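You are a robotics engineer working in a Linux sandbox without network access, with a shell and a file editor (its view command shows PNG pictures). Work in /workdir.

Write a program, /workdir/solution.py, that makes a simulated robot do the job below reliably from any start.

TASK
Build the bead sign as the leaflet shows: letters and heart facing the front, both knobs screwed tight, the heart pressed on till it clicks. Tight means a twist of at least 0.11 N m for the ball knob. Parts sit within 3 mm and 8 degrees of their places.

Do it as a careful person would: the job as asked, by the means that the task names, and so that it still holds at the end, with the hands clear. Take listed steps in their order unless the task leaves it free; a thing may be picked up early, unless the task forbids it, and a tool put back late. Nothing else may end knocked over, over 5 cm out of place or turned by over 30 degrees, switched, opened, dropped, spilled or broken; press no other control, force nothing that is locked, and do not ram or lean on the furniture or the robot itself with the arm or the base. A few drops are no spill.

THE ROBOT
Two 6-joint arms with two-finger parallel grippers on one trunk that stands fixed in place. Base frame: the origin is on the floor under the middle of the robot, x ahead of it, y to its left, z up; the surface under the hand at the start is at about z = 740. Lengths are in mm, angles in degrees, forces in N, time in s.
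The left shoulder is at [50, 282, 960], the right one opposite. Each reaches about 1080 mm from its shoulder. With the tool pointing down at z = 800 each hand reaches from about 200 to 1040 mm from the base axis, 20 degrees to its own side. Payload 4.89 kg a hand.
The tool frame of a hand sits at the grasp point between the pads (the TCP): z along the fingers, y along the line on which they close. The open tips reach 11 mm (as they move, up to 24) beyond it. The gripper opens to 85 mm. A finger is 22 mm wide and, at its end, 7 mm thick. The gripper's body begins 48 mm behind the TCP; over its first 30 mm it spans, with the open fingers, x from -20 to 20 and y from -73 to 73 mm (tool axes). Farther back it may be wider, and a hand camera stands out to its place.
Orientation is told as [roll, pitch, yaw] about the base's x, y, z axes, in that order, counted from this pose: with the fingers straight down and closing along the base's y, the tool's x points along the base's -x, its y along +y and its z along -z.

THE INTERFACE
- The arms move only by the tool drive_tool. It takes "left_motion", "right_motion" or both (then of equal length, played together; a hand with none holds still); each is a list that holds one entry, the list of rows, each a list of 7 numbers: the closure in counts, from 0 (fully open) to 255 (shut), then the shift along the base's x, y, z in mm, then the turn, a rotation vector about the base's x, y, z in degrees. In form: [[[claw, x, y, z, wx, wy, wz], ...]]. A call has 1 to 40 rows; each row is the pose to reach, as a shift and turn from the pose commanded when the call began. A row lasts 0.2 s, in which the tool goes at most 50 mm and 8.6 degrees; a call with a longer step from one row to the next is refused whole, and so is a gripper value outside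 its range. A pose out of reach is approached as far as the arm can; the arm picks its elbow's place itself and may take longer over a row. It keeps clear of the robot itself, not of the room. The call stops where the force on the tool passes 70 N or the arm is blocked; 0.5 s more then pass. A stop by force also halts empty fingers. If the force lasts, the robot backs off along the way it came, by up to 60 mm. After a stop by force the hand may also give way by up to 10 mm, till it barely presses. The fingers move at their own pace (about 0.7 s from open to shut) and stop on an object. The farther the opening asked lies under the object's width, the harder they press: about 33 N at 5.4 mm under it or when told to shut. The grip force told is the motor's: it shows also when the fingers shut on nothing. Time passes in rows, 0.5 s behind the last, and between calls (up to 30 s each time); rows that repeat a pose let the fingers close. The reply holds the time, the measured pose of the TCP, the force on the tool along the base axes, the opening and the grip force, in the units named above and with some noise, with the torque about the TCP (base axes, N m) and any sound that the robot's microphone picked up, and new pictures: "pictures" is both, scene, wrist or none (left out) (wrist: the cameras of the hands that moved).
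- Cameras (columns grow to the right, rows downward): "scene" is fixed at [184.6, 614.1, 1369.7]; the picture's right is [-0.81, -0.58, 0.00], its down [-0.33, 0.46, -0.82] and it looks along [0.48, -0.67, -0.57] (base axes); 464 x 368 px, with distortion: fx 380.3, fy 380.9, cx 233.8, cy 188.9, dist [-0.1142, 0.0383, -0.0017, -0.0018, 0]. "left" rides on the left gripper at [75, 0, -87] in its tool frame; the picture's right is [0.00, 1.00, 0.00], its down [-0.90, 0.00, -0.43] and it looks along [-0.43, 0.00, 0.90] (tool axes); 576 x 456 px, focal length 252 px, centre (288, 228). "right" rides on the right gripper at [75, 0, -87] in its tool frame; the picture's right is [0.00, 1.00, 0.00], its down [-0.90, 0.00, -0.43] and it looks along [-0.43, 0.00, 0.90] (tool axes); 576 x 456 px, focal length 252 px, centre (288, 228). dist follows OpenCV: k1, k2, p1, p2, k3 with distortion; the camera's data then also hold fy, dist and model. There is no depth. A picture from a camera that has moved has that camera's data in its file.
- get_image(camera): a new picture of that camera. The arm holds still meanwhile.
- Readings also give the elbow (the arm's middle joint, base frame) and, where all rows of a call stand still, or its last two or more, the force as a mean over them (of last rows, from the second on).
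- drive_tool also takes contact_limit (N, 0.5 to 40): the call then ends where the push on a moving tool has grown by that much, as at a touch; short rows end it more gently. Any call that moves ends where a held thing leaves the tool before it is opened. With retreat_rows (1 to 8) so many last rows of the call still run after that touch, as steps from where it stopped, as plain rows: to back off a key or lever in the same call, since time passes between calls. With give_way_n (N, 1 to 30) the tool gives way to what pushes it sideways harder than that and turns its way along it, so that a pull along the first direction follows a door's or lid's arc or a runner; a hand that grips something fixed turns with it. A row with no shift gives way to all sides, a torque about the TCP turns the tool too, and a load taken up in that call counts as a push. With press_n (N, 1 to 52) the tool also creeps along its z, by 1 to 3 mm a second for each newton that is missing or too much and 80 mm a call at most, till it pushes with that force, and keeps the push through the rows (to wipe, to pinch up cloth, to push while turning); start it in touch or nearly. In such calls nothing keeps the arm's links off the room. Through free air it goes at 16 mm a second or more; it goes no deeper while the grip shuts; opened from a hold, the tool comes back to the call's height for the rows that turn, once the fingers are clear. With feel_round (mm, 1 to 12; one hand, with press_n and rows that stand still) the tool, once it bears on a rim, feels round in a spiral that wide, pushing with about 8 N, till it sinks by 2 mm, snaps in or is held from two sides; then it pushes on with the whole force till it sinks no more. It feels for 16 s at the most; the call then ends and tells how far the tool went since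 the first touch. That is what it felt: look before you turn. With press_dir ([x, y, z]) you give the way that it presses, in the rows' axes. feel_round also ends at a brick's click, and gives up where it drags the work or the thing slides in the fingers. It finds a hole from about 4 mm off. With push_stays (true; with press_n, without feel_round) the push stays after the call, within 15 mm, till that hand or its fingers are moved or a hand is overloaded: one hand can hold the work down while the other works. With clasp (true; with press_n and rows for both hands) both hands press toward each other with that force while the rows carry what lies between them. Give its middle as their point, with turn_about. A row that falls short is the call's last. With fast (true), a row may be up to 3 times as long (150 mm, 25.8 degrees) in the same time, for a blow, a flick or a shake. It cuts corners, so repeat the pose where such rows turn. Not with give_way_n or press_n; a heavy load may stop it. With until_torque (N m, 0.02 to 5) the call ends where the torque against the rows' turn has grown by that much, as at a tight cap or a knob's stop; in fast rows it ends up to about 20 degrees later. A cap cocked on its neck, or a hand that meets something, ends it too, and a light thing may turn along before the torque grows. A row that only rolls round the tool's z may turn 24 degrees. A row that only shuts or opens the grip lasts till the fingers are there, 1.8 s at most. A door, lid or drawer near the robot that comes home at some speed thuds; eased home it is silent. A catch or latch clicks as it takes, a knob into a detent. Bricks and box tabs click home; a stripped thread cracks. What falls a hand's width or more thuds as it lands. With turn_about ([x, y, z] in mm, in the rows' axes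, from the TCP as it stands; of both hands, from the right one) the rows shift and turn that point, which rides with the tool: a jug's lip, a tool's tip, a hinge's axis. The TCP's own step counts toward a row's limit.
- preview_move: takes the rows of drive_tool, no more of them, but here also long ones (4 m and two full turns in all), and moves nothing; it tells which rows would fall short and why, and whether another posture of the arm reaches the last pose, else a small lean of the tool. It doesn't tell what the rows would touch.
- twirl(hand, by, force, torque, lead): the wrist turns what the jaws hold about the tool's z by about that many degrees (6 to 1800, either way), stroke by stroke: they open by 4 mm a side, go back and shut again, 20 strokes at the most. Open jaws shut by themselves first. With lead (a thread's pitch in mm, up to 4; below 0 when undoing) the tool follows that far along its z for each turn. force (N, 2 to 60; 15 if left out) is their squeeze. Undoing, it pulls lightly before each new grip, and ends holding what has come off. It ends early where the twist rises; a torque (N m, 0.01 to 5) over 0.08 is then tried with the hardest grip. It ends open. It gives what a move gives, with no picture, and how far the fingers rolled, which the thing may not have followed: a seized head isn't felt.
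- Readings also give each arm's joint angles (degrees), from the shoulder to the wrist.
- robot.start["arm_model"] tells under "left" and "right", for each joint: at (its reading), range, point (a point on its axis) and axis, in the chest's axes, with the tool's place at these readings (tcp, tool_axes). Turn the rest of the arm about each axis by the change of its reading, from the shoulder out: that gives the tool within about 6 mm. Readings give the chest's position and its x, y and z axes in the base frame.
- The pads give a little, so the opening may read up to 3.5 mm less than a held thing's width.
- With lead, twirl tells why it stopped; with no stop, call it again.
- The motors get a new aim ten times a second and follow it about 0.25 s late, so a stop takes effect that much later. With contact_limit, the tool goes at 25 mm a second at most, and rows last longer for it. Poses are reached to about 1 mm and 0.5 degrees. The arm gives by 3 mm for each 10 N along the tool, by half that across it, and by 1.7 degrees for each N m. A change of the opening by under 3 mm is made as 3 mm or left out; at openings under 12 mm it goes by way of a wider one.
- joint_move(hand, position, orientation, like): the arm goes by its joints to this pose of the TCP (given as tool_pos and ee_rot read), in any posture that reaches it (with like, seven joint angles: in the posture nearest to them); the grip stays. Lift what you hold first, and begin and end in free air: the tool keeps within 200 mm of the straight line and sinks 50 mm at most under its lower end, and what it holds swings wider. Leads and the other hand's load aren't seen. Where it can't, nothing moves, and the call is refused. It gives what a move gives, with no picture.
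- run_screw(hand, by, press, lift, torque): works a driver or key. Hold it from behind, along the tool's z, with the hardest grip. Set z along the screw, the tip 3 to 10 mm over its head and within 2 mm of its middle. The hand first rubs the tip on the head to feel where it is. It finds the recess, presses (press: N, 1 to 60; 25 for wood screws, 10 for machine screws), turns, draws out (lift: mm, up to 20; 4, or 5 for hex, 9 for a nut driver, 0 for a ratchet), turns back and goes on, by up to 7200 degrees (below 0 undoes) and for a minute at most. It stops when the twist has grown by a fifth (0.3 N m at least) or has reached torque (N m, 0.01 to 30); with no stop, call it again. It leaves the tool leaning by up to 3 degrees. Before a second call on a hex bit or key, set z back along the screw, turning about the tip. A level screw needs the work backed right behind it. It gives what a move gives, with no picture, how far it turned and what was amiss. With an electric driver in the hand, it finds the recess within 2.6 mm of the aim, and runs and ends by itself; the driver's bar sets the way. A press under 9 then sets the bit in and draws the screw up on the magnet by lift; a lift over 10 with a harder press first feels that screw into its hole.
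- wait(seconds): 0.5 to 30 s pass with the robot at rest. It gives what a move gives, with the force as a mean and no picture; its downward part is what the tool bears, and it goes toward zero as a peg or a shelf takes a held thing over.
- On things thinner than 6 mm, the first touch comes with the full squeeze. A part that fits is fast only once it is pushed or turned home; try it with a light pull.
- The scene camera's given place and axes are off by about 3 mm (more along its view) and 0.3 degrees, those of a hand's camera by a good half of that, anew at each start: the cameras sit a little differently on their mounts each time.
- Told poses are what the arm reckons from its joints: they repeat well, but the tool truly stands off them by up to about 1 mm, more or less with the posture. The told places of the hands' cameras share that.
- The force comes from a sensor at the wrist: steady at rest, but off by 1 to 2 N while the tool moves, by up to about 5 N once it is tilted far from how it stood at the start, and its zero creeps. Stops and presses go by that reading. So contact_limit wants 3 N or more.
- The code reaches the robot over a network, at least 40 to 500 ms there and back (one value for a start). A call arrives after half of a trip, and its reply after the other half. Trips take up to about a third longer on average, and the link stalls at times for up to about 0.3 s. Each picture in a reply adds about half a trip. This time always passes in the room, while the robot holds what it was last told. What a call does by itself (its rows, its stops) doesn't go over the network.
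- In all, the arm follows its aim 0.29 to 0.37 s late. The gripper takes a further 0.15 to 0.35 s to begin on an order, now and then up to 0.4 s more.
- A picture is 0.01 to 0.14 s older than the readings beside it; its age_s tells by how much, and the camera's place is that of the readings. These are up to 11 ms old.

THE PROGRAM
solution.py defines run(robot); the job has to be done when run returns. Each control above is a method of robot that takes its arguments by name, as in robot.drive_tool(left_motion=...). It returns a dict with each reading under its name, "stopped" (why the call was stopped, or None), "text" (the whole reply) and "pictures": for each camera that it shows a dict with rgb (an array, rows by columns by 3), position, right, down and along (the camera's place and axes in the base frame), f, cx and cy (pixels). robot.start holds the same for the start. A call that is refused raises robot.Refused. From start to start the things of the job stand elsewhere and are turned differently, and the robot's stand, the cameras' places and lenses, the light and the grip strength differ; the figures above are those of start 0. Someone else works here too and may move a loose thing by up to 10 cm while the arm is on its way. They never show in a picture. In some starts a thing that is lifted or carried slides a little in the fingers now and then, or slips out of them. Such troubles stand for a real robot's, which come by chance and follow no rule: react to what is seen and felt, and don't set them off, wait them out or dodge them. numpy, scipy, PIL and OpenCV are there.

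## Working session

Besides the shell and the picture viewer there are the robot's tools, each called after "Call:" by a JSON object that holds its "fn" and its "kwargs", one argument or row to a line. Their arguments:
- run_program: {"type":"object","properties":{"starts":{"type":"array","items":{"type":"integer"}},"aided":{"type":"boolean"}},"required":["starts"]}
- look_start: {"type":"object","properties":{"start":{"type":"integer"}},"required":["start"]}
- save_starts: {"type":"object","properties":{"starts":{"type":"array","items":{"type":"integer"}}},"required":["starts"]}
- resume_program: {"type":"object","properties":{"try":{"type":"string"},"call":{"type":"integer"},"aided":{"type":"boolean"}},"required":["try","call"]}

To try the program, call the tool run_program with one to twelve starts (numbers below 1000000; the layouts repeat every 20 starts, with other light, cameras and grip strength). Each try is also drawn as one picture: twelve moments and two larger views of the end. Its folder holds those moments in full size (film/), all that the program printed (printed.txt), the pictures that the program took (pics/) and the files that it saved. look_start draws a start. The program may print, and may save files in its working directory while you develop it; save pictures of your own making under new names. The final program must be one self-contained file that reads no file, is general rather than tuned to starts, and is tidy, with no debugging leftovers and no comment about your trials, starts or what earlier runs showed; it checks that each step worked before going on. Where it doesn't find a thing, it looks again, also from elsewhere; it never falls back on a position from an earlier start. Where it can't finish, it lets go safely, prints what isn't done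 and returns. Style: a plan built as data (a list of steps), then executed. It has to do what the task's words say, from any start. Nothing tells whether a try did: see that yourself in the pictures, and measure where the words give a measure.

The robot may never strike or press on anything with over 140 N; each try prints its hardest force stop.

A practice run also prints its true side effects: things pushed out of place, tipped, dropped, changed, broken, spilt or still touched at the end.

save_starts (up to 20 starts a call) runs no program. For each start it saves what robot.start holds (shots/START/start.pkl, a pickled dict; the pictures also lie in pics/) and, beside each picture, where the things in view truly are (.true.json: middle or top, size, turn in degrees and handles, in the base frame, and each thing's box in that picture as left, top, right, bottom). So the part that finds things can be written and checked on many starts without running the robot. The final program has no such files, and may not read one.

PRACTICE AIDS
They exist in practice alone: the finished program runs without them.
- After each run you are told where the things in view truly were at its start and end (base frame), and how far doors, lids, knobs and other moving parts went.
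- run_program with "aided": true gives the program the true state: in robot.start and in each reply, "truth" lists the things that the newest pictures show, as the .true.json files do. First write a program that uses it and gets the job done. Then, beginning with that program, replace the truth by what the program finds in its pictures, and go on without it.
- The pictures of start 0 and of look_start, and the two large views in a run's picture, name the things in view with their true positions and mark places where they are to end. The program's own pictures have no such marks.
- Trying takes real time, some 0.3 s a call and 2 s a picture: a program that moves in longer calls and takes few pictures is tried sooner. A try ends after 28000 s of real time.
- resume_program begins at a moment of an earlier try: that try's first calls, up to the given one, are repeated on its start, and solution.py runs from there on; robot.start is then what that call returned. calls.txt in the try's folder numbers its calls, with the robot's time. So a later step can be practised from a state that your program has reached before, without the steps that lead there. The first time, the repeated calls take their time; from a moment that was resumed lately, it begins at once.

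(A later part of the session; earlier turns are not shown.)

View /workdir/v/sheet_scene0.png

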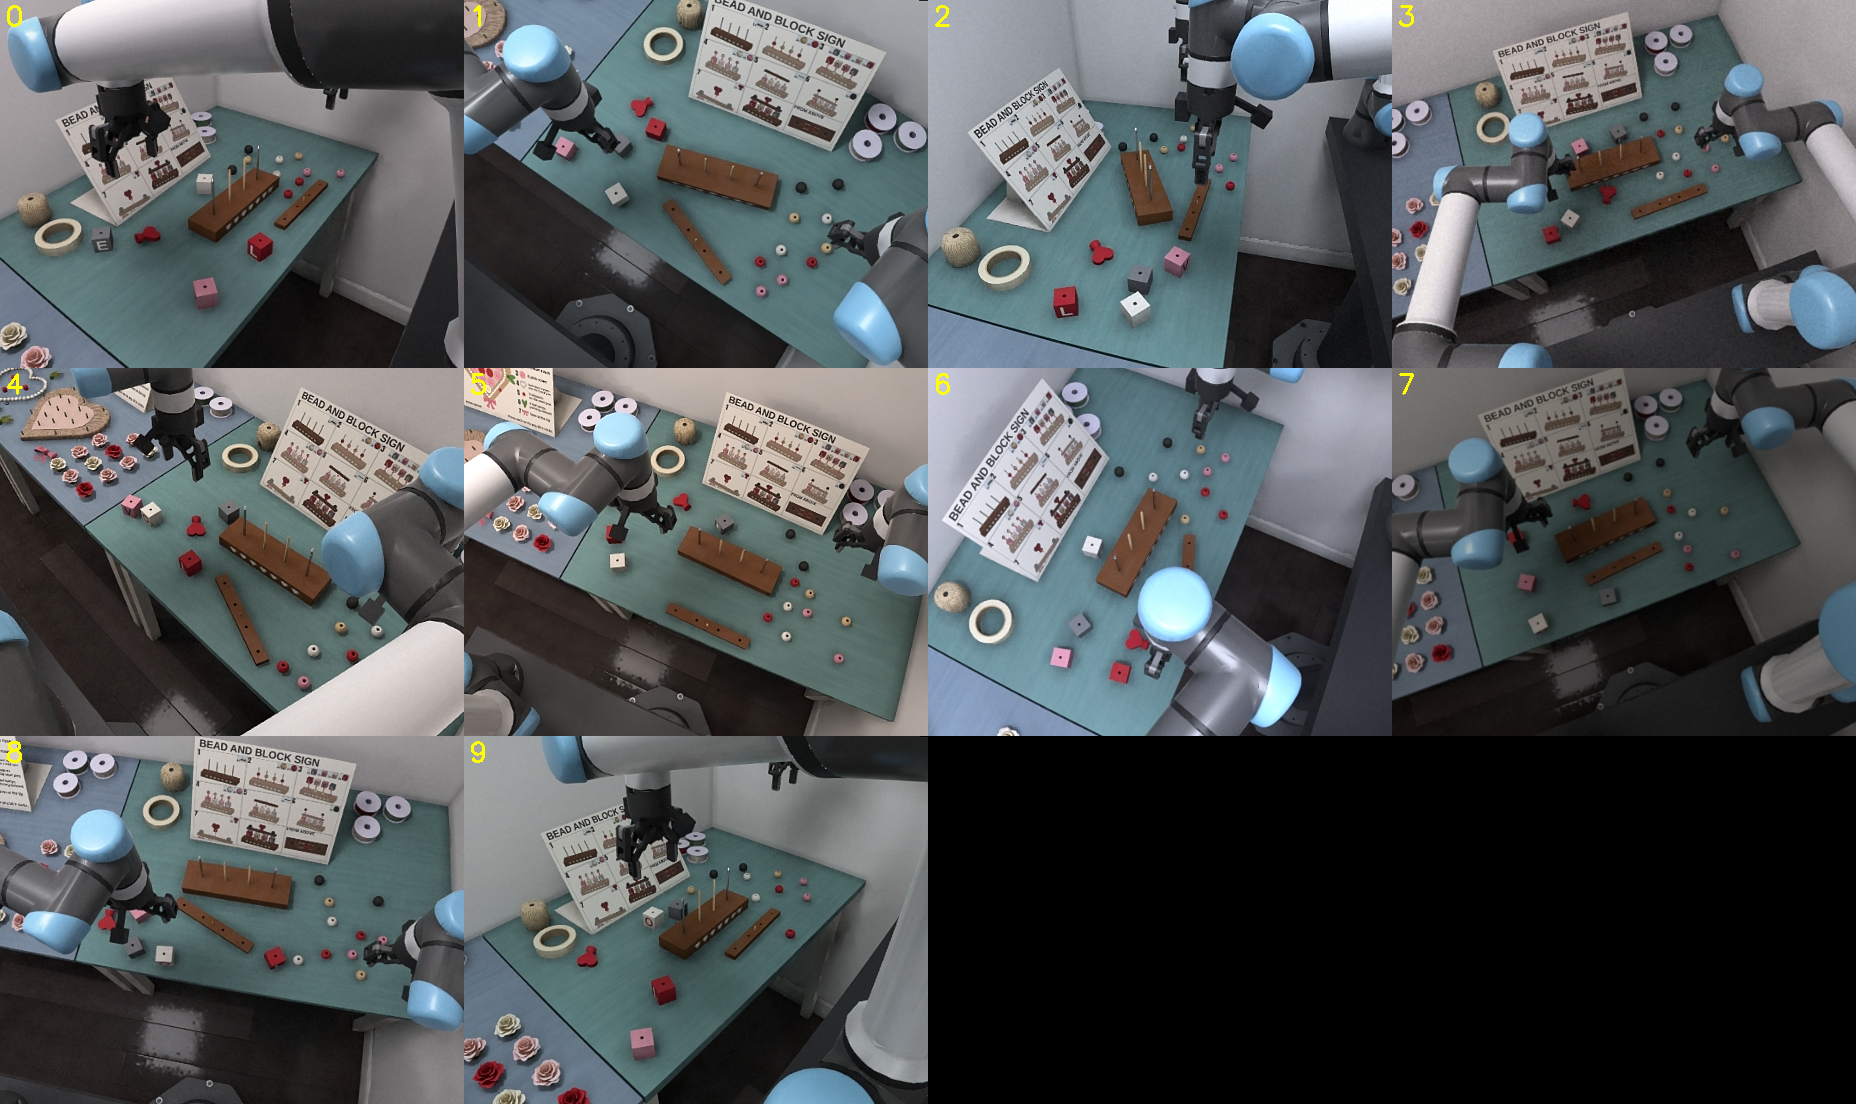

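View /workdir/v/sheet_scene1.png

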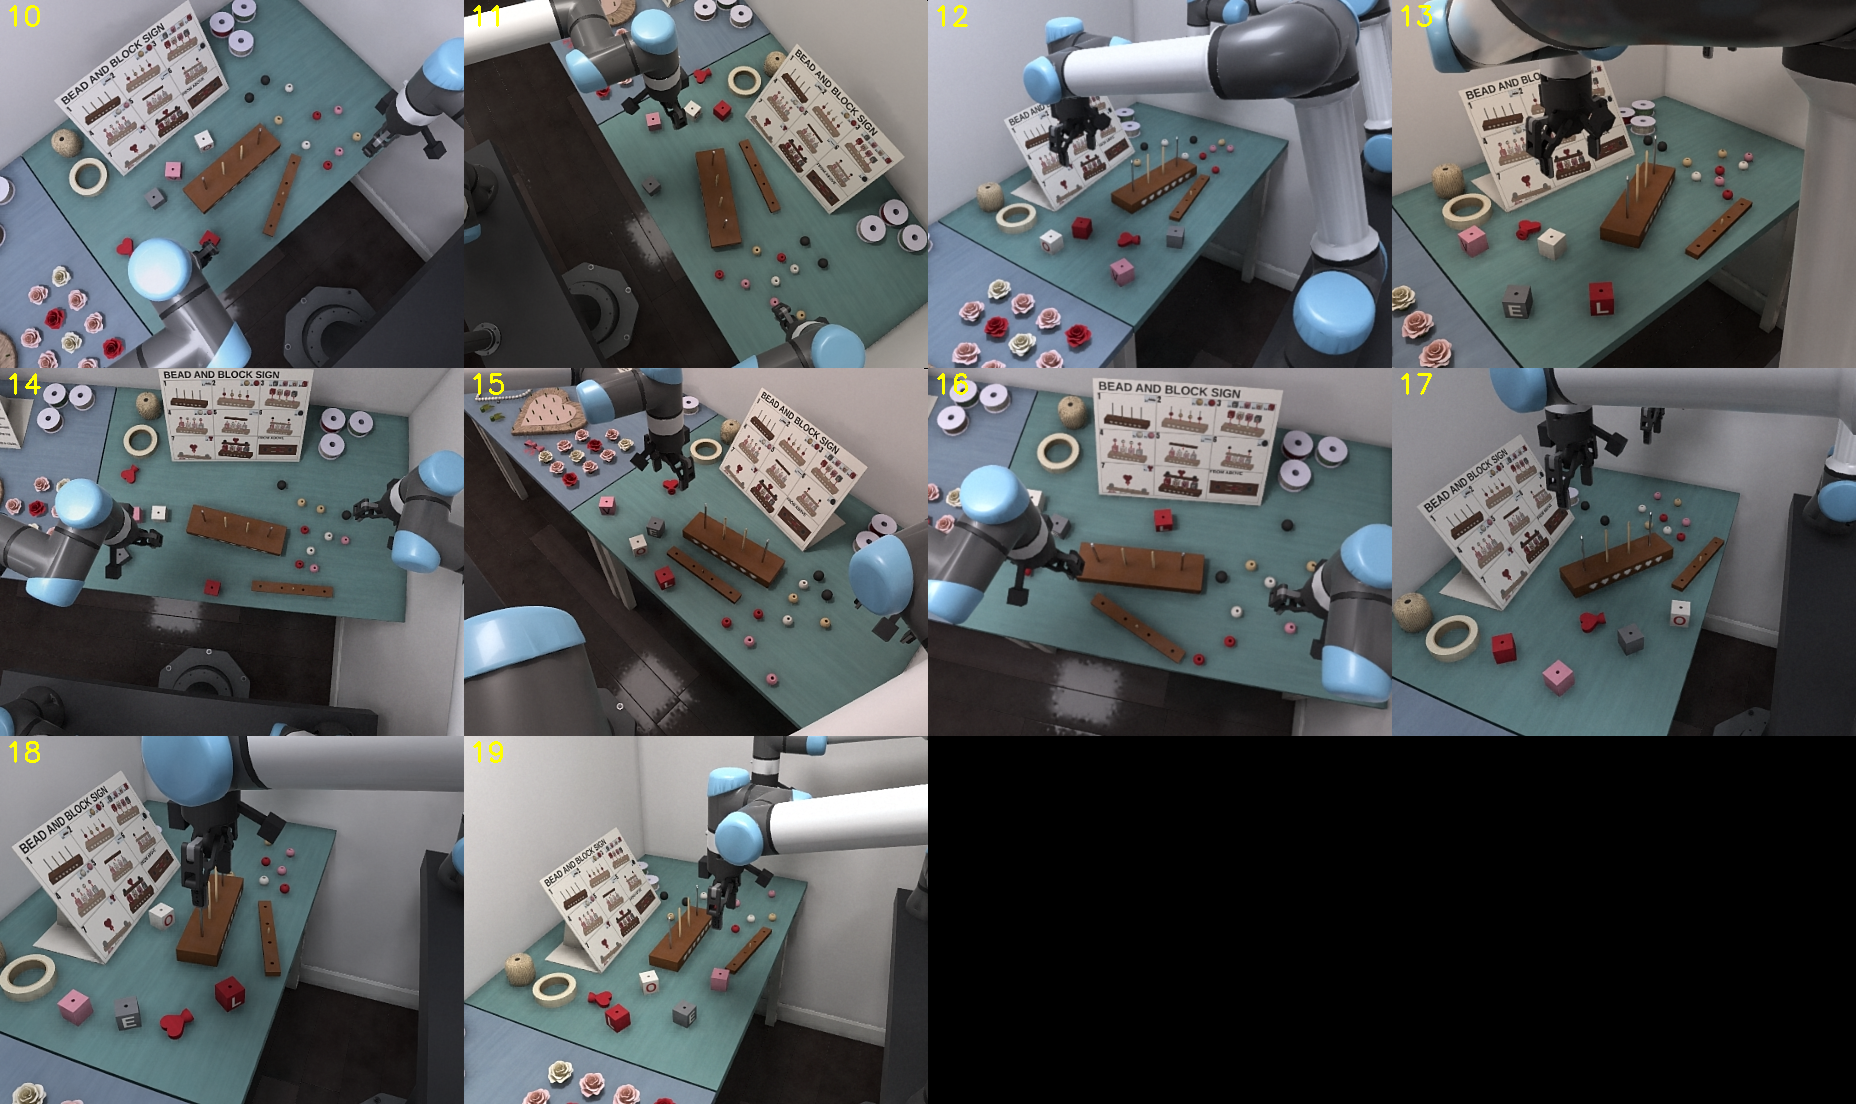

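```bash
cd /workdir; cat > dev/lib0.py <<'E'
import numpy as np, cv2, pickle, math
from scipy.spatial.transform import Rotation as Rot
R0=np.diag([-1.,1,-1])
def rot(roll=0,pitch=0,yaw=0): return Rot.from_euler('xyz',[roll,pitch,yaw],degrees=True).as_matrix()@R0
class Arm:
    def __init__(s,robot,side):
        s.r=robot; s.side=side; s.claw=0; s.take(robot.start)
    def take(s,rep):
        s.rep=rep; s.p=np.array(rep[s.side+'_tool_pos'],float); s.R=rot(*rep[s.side+'_ee_rot'])
        s.f=np.array(rep[s.side+'_contact_force']); s.t=np.array(rep[s.side+'_ft_torque']); s.w=rep[s.side+'_gripper_width']
        return rep
    def go(s,p=None,R=None,claw=None,step=40,hold=1,**kw):
        p=s.p if p is None else np.array(p,float); R=s.R if R is None else R
        if claw is not None: s.claw=claw
        d=p-s.p; w=Rot.from_matrix(R@s.R.T).as_rotvec(degrees=True)
        n=max(1,int(math.ceil(max(np.linalg.norm(d)/step,np.linalg.norm(w)/8))))
        rows=[[s.claw,*(d*k/n),*(w*k/n)] for k in range(1,n+1)]; rows+= [rows[-1]]*hold
        rows=[[float(v) for v in r] for r in rows]
        return s.take(s.r.drive_tool(**{s.side+'_motion':[rows]},**kw))
    def pic(s,name=None):
        rep=s.r.get_image(camera=s.side); s.take(rep) if s.side+'_tool_pos' in rep else None
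        pc=rep['pictures'][s.side]
        if name: pickle.dump(rep,open(name+'.pkl','wb'))
        return pc
def ray(pc,u,v):
    d=np.array(pc['along'])+np.array(pc['right'])*(u-pc['cx'])/pc['f']+np.array(pc['down'])*(v-pc['cy'])/pc['f']; return d/np.linalg.norm(d)
def onz(pc,u,v,z):
    d=ray(pc,u,v); o=np.array(pc['position']); return o+d*(z-o[2])/d[2]
def proj(pc,P):
    d=np.array(P,float)-pc['position']; z=d@np.array(pc['along'])
    return np.stack([pc['cx']+pc['f']*(d@np.array(pc['right']))/z,pc['cy']+pc['f']*(d@np.array(pc['down']))/z],-1)
E
python3 - <<'E'
import sys; sys.path.insert(0,'dev')
from lib0 import *
d=pickle.load(open('shots/0/start.pkl','rb'))
L=d['pictures']['left']; Rr=d['pictures']['right']
print(onz(L,258,268,740),onz(L,10,283,740),onz(Rr,328,354,740),onz(L,244,220,750), onz(Rr,66,108,740), onz(L,380,372,740), onz(L,440,0,740))
E
```

```text
[857.03320762 189.25863422 740.        ] [ 890.07557963 -263.45115789  740.        ] [ 890.27065819 -229.67379276  740.        ] [760.34290459 173.39955341 750.        ] [ 440.86448037 -589.05902329  740.        ] [1135.83622353  448.07900591  740.        ] [491.49404729 414.8018285  740.        ]
```

```bash
cd /workdir; cat dev/lib0.py > solution.py; cat >> solution.py <<'E'
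def run(robot):
    L=Arm(robot,'left'); R=Arm(robot,'right')
    R.go([450,-450,1050])
    L.go([760,-20,1080],rot(0,-30,0)); L.pic()
    L.go([840,-20,1020],rot(0,-35,0)); L.pic()
    for x,z in ((940,1060),(905,990),(870,925)):
        for y in (115,-20,-155):
            L.go([x,y,z],rot(0,-30,0)); L.pic(); print(L.rep['text'][:200])
    L.go([700,100,1050],rot(0,0,0))
E
```

```text
(no output)
```

Call:
{"fn": "run_program", "kwargs": {
  "starts": [0],
  "aided": true
}}

```text
start 0: the program ran to its end; ended at 25 s after 24 calls; force stops 0; side effects: none; picture: runs/003_start0/film.png
truly, at the start (base frame, mm): sign base middle [659.0, -60.0, 814.0], turned -90.0 degrees; red sign bead middle [572.0, -257.0, 751.0], turned -72.0 degrees; beige sign bead middle [644.0, -390.0, 751.0], turned -125.0 degrees; beige sign bead middle [766.0, -271.0, 751.0], turned -108.0 degrees; red sign bead middle [568.0, -182.0, 751.0], turned -107.0 degrees; pink sign bead middle [488.0, -371.0, 751.0], turned -81.0 degrees; white sign bead middle [645.0, -248.0, 751.0], turned -95.0 degrees; white sign bead middle [683.0, -332.0, 751.0], turned -73.0 degrees; pink sign bead middle [575.0, -316.0, 751.0], turned -127.0 degrees; red letter block middle [512.0, 55.0, 761.0], turned 169.0 degrees; white letter block middle [782.0, -72.0, 761.0], turned 121.0 degrees; pink letter block middle [528.0, 236.0, 761.0], turned 140.0 degrees; grey letter block middle [831.0, 256.0, 761.0], turned -133.0 degrees; top rail middle [517.0, -175.0, 754.0], turned 88.0 degrees; ball knob middle [771.0, -192.0, 754.0], turned -107.0 degrees; ball knob middle [803.0, -330.0, 754.0], turned -159.0 degrees
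truly, at the end (base frame, mm): sign base middle [659.0, -60.0, 814.0], turned -90.0 degrees; red sign bead middle [572.0, -257.0, 751.0], turned -72.0 degrees; beige sign bead middle [644.0, -390.0, 751.0], turned -125.0 degrees; beige sign bead middle [766.0, -271.0, 751.0], turned -108.0 degrees; red sign bead middle [568.0, -182.0, 751.0], turned -107.0 degrees; pink sign bead middle [488.0, -371.0, 751.0], turned -81.0 degrees; white sign bead middle [645.0, -248.0, 751.0], turned -95.0 degrees; white sign bead middle [683.0, -332.0, 751.0], turned -73.0 degrees; pink sign bead middle [575.0, -316.0, 751.0], turned -127.0 degrees; red letter block middle [512.0, 55.0, 761.0], turned 169.0 degrees; white letter block middle [782.0, -72.0, 761.0], turned 121.0 degrees; pink letter block middle [528.0, 236.0, 761.0], turned 140.0 degrees; grey letter block middle [831.0, 256.0, 761.0], turned -133.0 degrees; top rail middle [517.0, -175.0, 754.0], turned 88.0 degrees; ball knob middle [771.0, -192.0, 754.0], turned -107.0 degrees; ball knob middle [803.0, -330.0, 754.0], turned -159.0 degrees
clock: 7.8
left_tool_pos: [940.1, 115.1, 1059.9]
left_ee_rot: [0.3, -30.1, -0.1]
left_contact_force: [0.2, -0.4, -1.2]
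left_ft_torque: [0.04, -0.05, 0.02]
left_gripper_width: 85.0
left_grasp_force: 0.
clock: 9.6
left_tool_pos: [939.1, -12.6, 1060.1]
left_ee_rot: [-0.2, -30.3, 0.1]
left_contact_force: [0.2, 0.3, -0.9]
left_ft_torque: [-0.04, -0.02, -0.01]
left_gripper_width: 85.0
left_grasp_force: 0
clock: 10.7
left_tool_pos: [938.2, -16.0, 1059.1]
left_ee_rot: [-0.2, -30.3, 0.1]
left_contact_force: [0.4, 0.0, -0.9]
left_ft_torque: [-0.01, 0.02, 0.02]
left_gripper_width: 85.0
left_grasp_force: 0.
clock: 12.7
left_tool_pos: [905.0, 114.9, 990.5]
left_ee_rot: [-0.2, -29.9, 0.0]
left_contact_force: [0.0, -0.2, -0.9]
left_ft_torque: [0.03, -0.04, 0.02]
left_gripper_width: 85.0
left_grasp_force: 0.
clock: 14.5
left_tool_pos: [904.4, -20.3, 989.9]
left_ee_rot: [0.2, -30.2, -0.2]
left_contact_force: [0.1, 0.0, -1.1]
left_ft_torque: [0.0, -0.04, 0.01]
left_gripper_width: 85.0
left_grasp_force: 0.1

clock: 16.0
left_tool_pos: [904.3, -103.8, 989.3]
left_ee_rot: [0.1, -30.2, -0.2]
left_contact_force: [-0.2, 0.4, -1.1]
left_ft_torque: [-0.05, -0.09, -0.04]
left_gripper_width: 85.0
left_grasp_force:
clock: 18.4
left_tool_pos: [870.7, 114.7, 925.0]
left_ee_rot: [-0.2, -30.0, 0.2]
left_contact_force: [0.1, -0.2, -0.7]
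left_ft_torque: [0.01, -0.02, 0.02]
left_gripper_width: 85.0
left_grasp_force: 0.
clock: 20.3
left_tool_pos: [869.2, -19.8, 925.1]
left_ee_rot: [-0.1, -29.9, 0.2]
left_contact_force: [0.0, 0.1, -1.1]
left_ft_torque: [-0.01, -0.06, 0.01]
left_gripper_width: 85.0
left_grasp_force: 0.
clock: 22.2
left_tool_pos: [870.5, -154.9, 925.2]
left_ee_rot: [-0.1, -29.9, 0.2]
left_contact_force: [0.4, -0.3, -1.2]
left_ft_torque: [0.05, -0.02, 0.01]
left_gripper_width: 85.0
left_grasp_force: 0
```

```bash
cd /workdir; ls runs/003_start0 runs/003_start0/pics; head -c 1500 runs/003_start0/calls.txt; cd runs/003_start0/pics; python3 -c "
import cv2,glob,numpy as np
fs=sorted(glob.glob('*left.png')); print(fs)
ims=[cv2.imread(f) for f in fs]
ims=ims[-11:]
cv2.imwrite('/workdir/v/a.png',cv2.resize(ims[1],None,fx=2.5,fy=2.5,interpolation=cv2.INTER_CUBIC))
cv2.imwrite('/workdir/v/b.png',np.vstack([np.hstack(ims[2+3*i:5+3*i]) for i in range(3)]))
"
```

```text
runs/003_start0:
calls.txt
film
film.png
pics
printed.txt
solution.py

runs/003_start0/pics:
000_left.json
000_left.png
000_right.json
000_right.png
000_scene.json
000_scene.png
003_left.json
003_left.png
006_left.json
006_left.png
008_left.json
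008_left.png
010_left.json
010_left.png
012_left.json
012_left.png
015_left.json
015_left.png
017_left.json
017_left.png
019_left.json
019_left.png
022_left.json
022_left.png
024_left.json
024_left.png
026_left.json
026_left.png
1 1.8 s drive_tool
2 4.1 s drive_tool
3 4.2 s get_image
4 5.8 s drive_tool
5 5.8 s get_image
6 7.8 s drive_tool
7 7.8 s get_image
8 9.6 s drive_tool
9 9.7 s get_image
10 10.7 s drive_tool
11 10.7 s get_image
12 12.7 s drive_tool
13 12.7 s get_image
14 14.5 s drive_tool
15 14.6 s get_image
16 16.0 s drive_tool
17 16.1 s get_image
18 18.4 s drive_tool
19 18.5 s get_image
20 20.3 s drive_tool
21 20.3 s get_image
22 22.2 s drive_tool
23 22.3 s get_image
24 25.1 s drive_tool
['000_left.png', '003_left.png', '006_left.png', '008_left.png', '010_left.png', '012_left.png', '015_left.png', '017_left.png', '019_left.png', '022_left.png', '024_left.png', '026_left.png']
```

View /workdir/v/b.png

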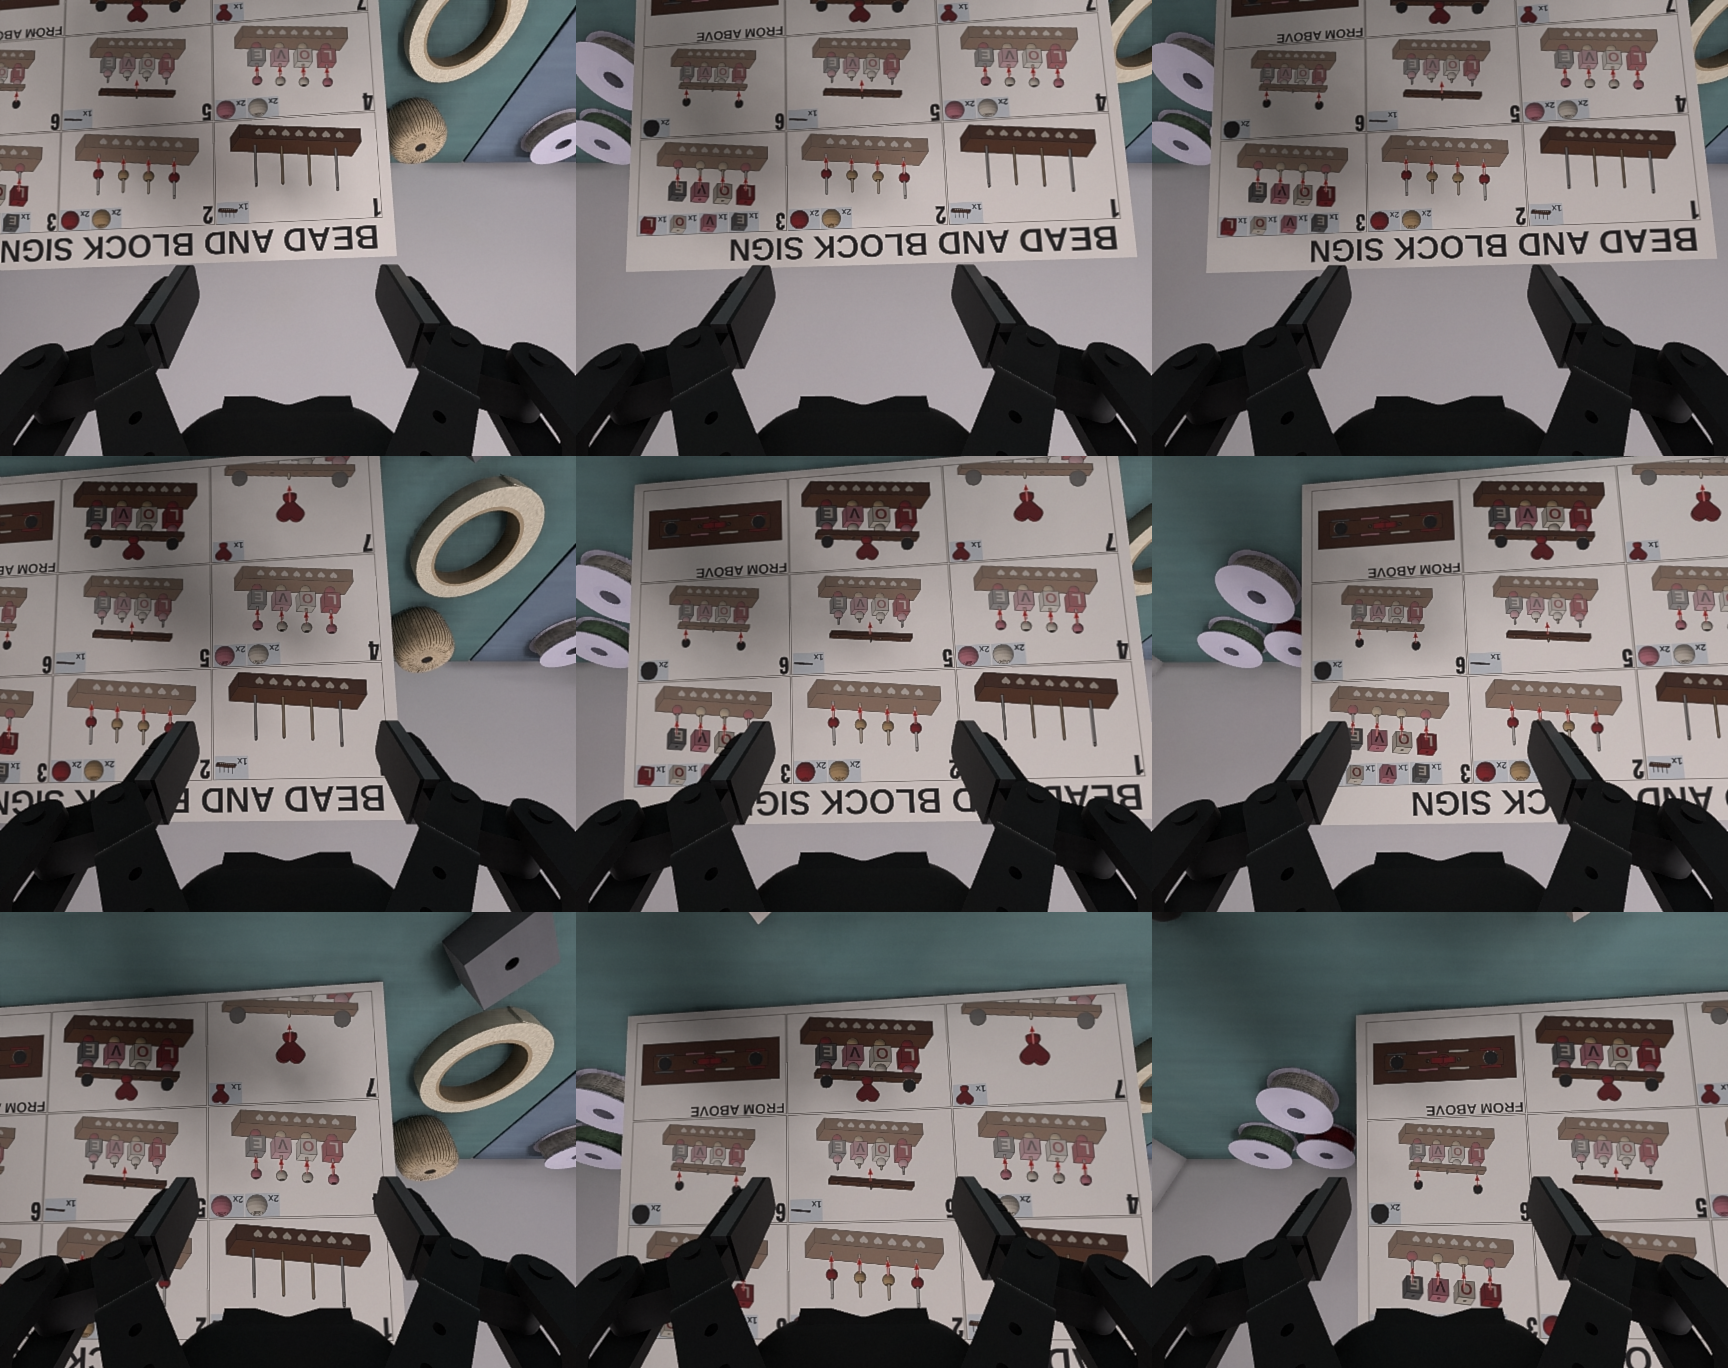

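```bash
cd /workdir/runs/003_start0/pics; python3 -c "
import cv2,glob,numpy as np
def c(f,x0,y0,x1,y1,s):
    im=cv2.imread(f)[y0:y1,x0:x1]; im=cv2.resize(im,None,fx=s,fy=s,interpolation=cv2.INTER_CUBIC)[::-1,::-1]
    return np.clip(im*1.45,0,255).astype('uint8')
cv2.imwrite('/workdir/v/a.png',np.vstack([c('010_left.png',40,20,570,245,3),c('024_left.png',40,70,570,215,3)]))
"
```

```text
(no output)
```

View /workdir/v/a.png

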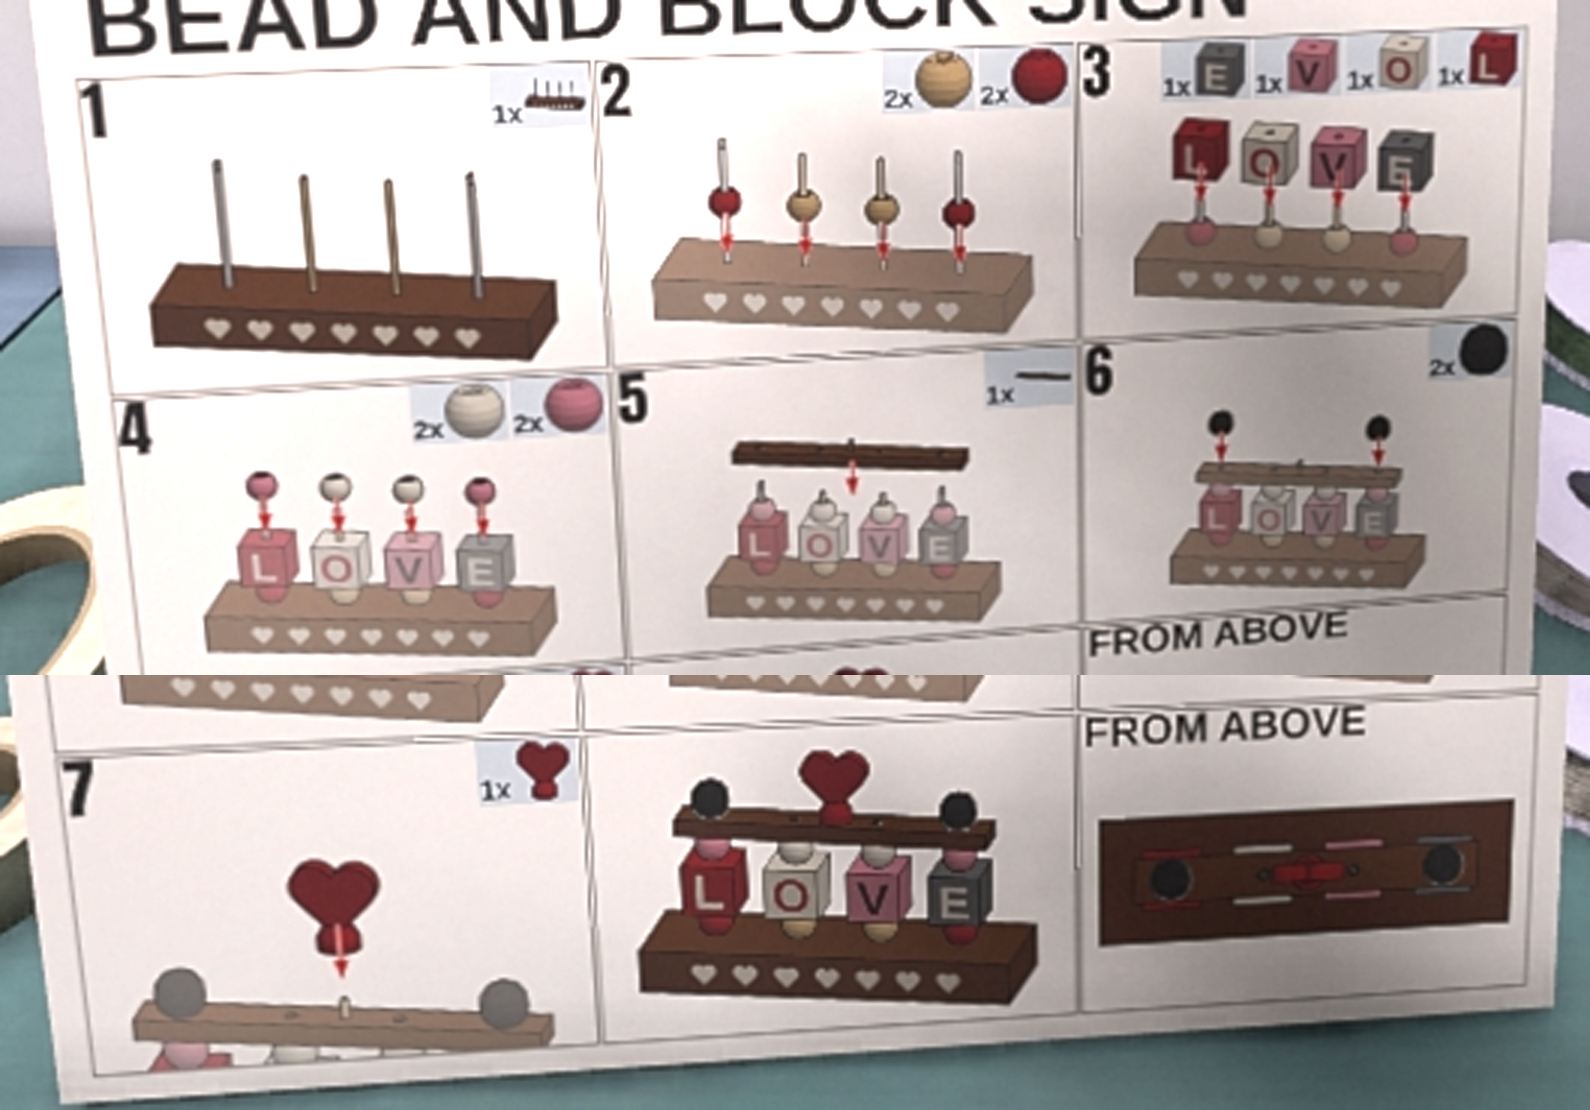

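```bash
cd /workdir; cat dev/lib0.py > solution.py; cat >> solution.py <<'E'
def look(A,P,dist,tilt,yaw,name,up=10):
    # camera at distance dist from P, line of sight tilted by tilt from the vertical
    R=rot(0,25.5-up-tilt if False else (25.5-up)-tilt,yaw)
    t=np.radians(tilt); y=np.radians(yaw)
    d=np.array([np.sin(t)*np.cos(y),np.sin(t)*np.sin(y),-np.cos(t)])
    c=np.array(P)-dist*d
    p=c-R@np.array([75,0,-87.])
    A.go([A.p[0],A.p[1],max(A.p[2],940)]); A.go([p[0],p[1],max(p[2],940)],R); A.go(p,R); A.pic(name); print(name,p.round(),A.p,A.rep['stopped'])
def run(robot):
    L=Arm(robot,'left'); R=Arm(robot,'right')
    R.go([450,-450,1050])
    H=[762,175,747]
    look(L,H,135,5,0,'heart0',up=15)
    look(L,H,150,45,0,'heart1',up=20)
    look(L,H,150,45,-90,'heart2',up=20)
    look(L,[528,236,761],150,45,-40,'pink0',up=20)
    look(L,[512,55,761],150,45,-100,'red0',up=20)
    look(L,[659,-60,850],230,70,0,'base0',up=15)
    look(L,[659,30,880],120,75,0,'rod0',up=25)
    look(L,[659,30,880],120,35,0,'rod1',up=10)
    L.go([600,300,1050],rot())
    look(R,[517,-175,754],180,5,0,'rail0',up=15)
    look(R,[517,-175,754],150,50,0,'rail1',up=20)
    look(R,[572,-257,751],135,10,0,'bead0',up=15)
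    look(R,[572,-290,751],150,50,0,'bead1',up=20)
    look(R,[803,-330,754],135,10,0,'knob0',up=15)
    look(R,[803,-330,754],150,55,0,'knob1',up=20)
    R.go([600,-330,1000],rot())
E
```

```text
(no output)
```

Call:
{"fn": "run_program", "kwargs": {
  "starts": [0]
}}

```text
start 0: the program ran to its end; ended at 83 s after 59 calls; force stops 0; side effects: none; picture: runs/004_start0/film.png
truly, at the start (base frame, mm): sign base middle [659.0, -60.0, 814.0], turned -90.0 degrees; red sign bead middle [572.0, -257.0, 751.0], turned -72.0 degrees; beige sign bead middle [644.0, -390.0, 751.0], turned -125.0 degrees; beige sign bead middle [766.0, -271.0, 751.0], turned -108.0 degrees; red sign bead middle [568.0, -182.0, 751.0], turned -107.0 degrees; pink sign bead middle [488.0, -371.0, 751.0], turned -81.0 degrees; white sign bead middle [645.0, -248.0, 751.0], turned -95.0 degrees; white sign bead middle [683.0, -332.0, 751.0], turned -73.0 degrees; pink sign bead middle [575.0, -316.0, 751.0], turned -127.0 degrees; red letter block middle [512.0, 55.0, 761.0], turned 169.0 degrees; white letter block middle [782.0, -72.0, 761.0], turned 121.0 degrees; pink letter block middle [528.0, 236.0, 761.0], turned 140.0 degrees; grey letter block middle [831.0, 256.0, 761.0], turned -133.0 degrees; top rail middle [517.0, -175.0, 754.0], turned 88.0 degrees; ball knob middle [771.0, -192.0, 754.0], turned -107.0 degrees; ball knob middle [803.0, -330.0, 754.0], turned -159.0 degrees
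truly, at the end (base frame, mm): sign base middle [659.0, -60.0, 814.0], turned -90.0 degrees; red sign bead middle [572.0, -257.0, 751.0], turned -72.0 degrees; beige sign bead middle [644.0, -390.0, 751.0], turned -125.0 degrees; beige sign bead middle [766.0, -271.0, 751.0], turned -108.0 degrees; red sign bead middle [568.0, -182.0, 751.0], turned -107.0 degrees; pink sign bead middle [488.0, -371.0, 751.0], turned -81.0 degrees; white sign bead middle [645.0, -248.0, 751.0], turned -95.0 degrees; white sign bead middle [683.0, -332.0, 751.0], turned -73.0 degrees; pink sign bead middle [575.0, -316.0, 751.0], turned -127.0 degrees; red letter block middle [512.0, 55.0, 761.0], turned 169.0 degrees; white letter block middle [782.0, -72.0, 761.0], turned 121.0 degrees; pink letter block middle [528.0, 236.0, 761.0], turned 140.0 degrees; grey letter block middle [831.0, 256.0, 761.0], turned -133.0 degrees; top rail middle [517.0, -175.0, 754.0], turned 88.0 degrees; ball knob middle [771.0, -192.0, 754.0], turned -107.0 degrees; ball knob middle [803.0, -330.0, 754.0], turned -159.0 degrees
heart0 [817. 175. 788.] [817.2 175.2 788.1] None
heart1 [769. 175. 834.] [769.3 175.7 833.5] None
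heart2 [762. 168. 834.] [761.9 168.1 833.1] None
pink0 [533. 231. 848.] [534.  230.9 847.6] None
red0 [511.  48. 848.] [511.2  47.9 847.4] None
base0 [556. -60. 949.] [556.  -59.8 949.1] None
rod0 [647.  30. 960.] [647.3  30.4 960. ] None
rod1 [690.  30. 921.] [689.8  30.  920.9] None
rail0 [ 568. -175.  840.] [ 567.8 -175.3  839.9] None
rail1 [ 517. -175.  841.] [ 516.8 -175.6  840.4] None
bead0 [ 623. -257.  796.] [ 622.3 -257.4  796.2] None
bead1 [ 572. -290.  838.] [ 571.8 -289.5  838.2] None
knob0 [ 854. -330.  799.] [ 853.8 -330.4  799.7] None
knob1 [ 795. -330.  841.] [ 795.2 -330.2  840.3] None
```

```bash
cd /workdir; cat > dev/mont.py <<'E'
import sys,pickle,cv2,numpy as np
def load(f):
    if f.endswith('.pkl'):
        r=pickle.load(open(f,'rb')); pc=list(r['pictures'].values())[0] if 'pictures' in r else r; return np.ascontiguousarray(pc['rgb'][...,::-1])
    return cv2.imread(f)
def mont(fs,cols=3,crop=None,s=1,out='/workdir/v/a.png',gain=1.3):
    ims=[]
    for f in fs:
        im=load(f) if isinstance(f,str) else f
        if crop: im=im[crop[1]:crop[3],crop[0]:crop[2]]
        im=np.clip(cv2.resize(im,None,fx=s,fy=s,interpolation=cv2.INTER_CUBIC)*float(gain),0,255).astype('uint8')
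        if isinstance(f,str): cv2.putText(im,f.split('/')[-1][:-4],(3,14),0,0.5,(0,255,255),1)
        ims.append(im)
    h=max(i.shape[0] for i in ims); w=max(i.shape[1] for i in ims)
    ims=[cv2.copyMakeBorder(i,0,h-i.shape[0],0,w-i.shape[1],0) for i in ims]
    while len(ims)%cols: ims.append(np.zeros_like(ims[0]))
    cv2.imwrite(out,np.vstack([np.hstack(ims[i:i+cols]) for i in range(0,len(ims),cols)]))
E
python3 - <<'E'
import sys; sys.path.insert(0,'/workdir/dev')
from mont import *
d='/workdir/runs/004_start0/'
mont([d+n+'.pkl' for n in 'heart0 heart1 heart2 pink0 red0 bead0 bead1 knob0 knob1'.split()],3,(188,60,388,230),2.6)
mont([d+n+'.pkl' for n in 'base0 rod0 rod1 rail0 rail1'.split()],2,(0,0,576,300),1.5,out='/workdir/v/b.png')
E
```

```text
(no output)
```

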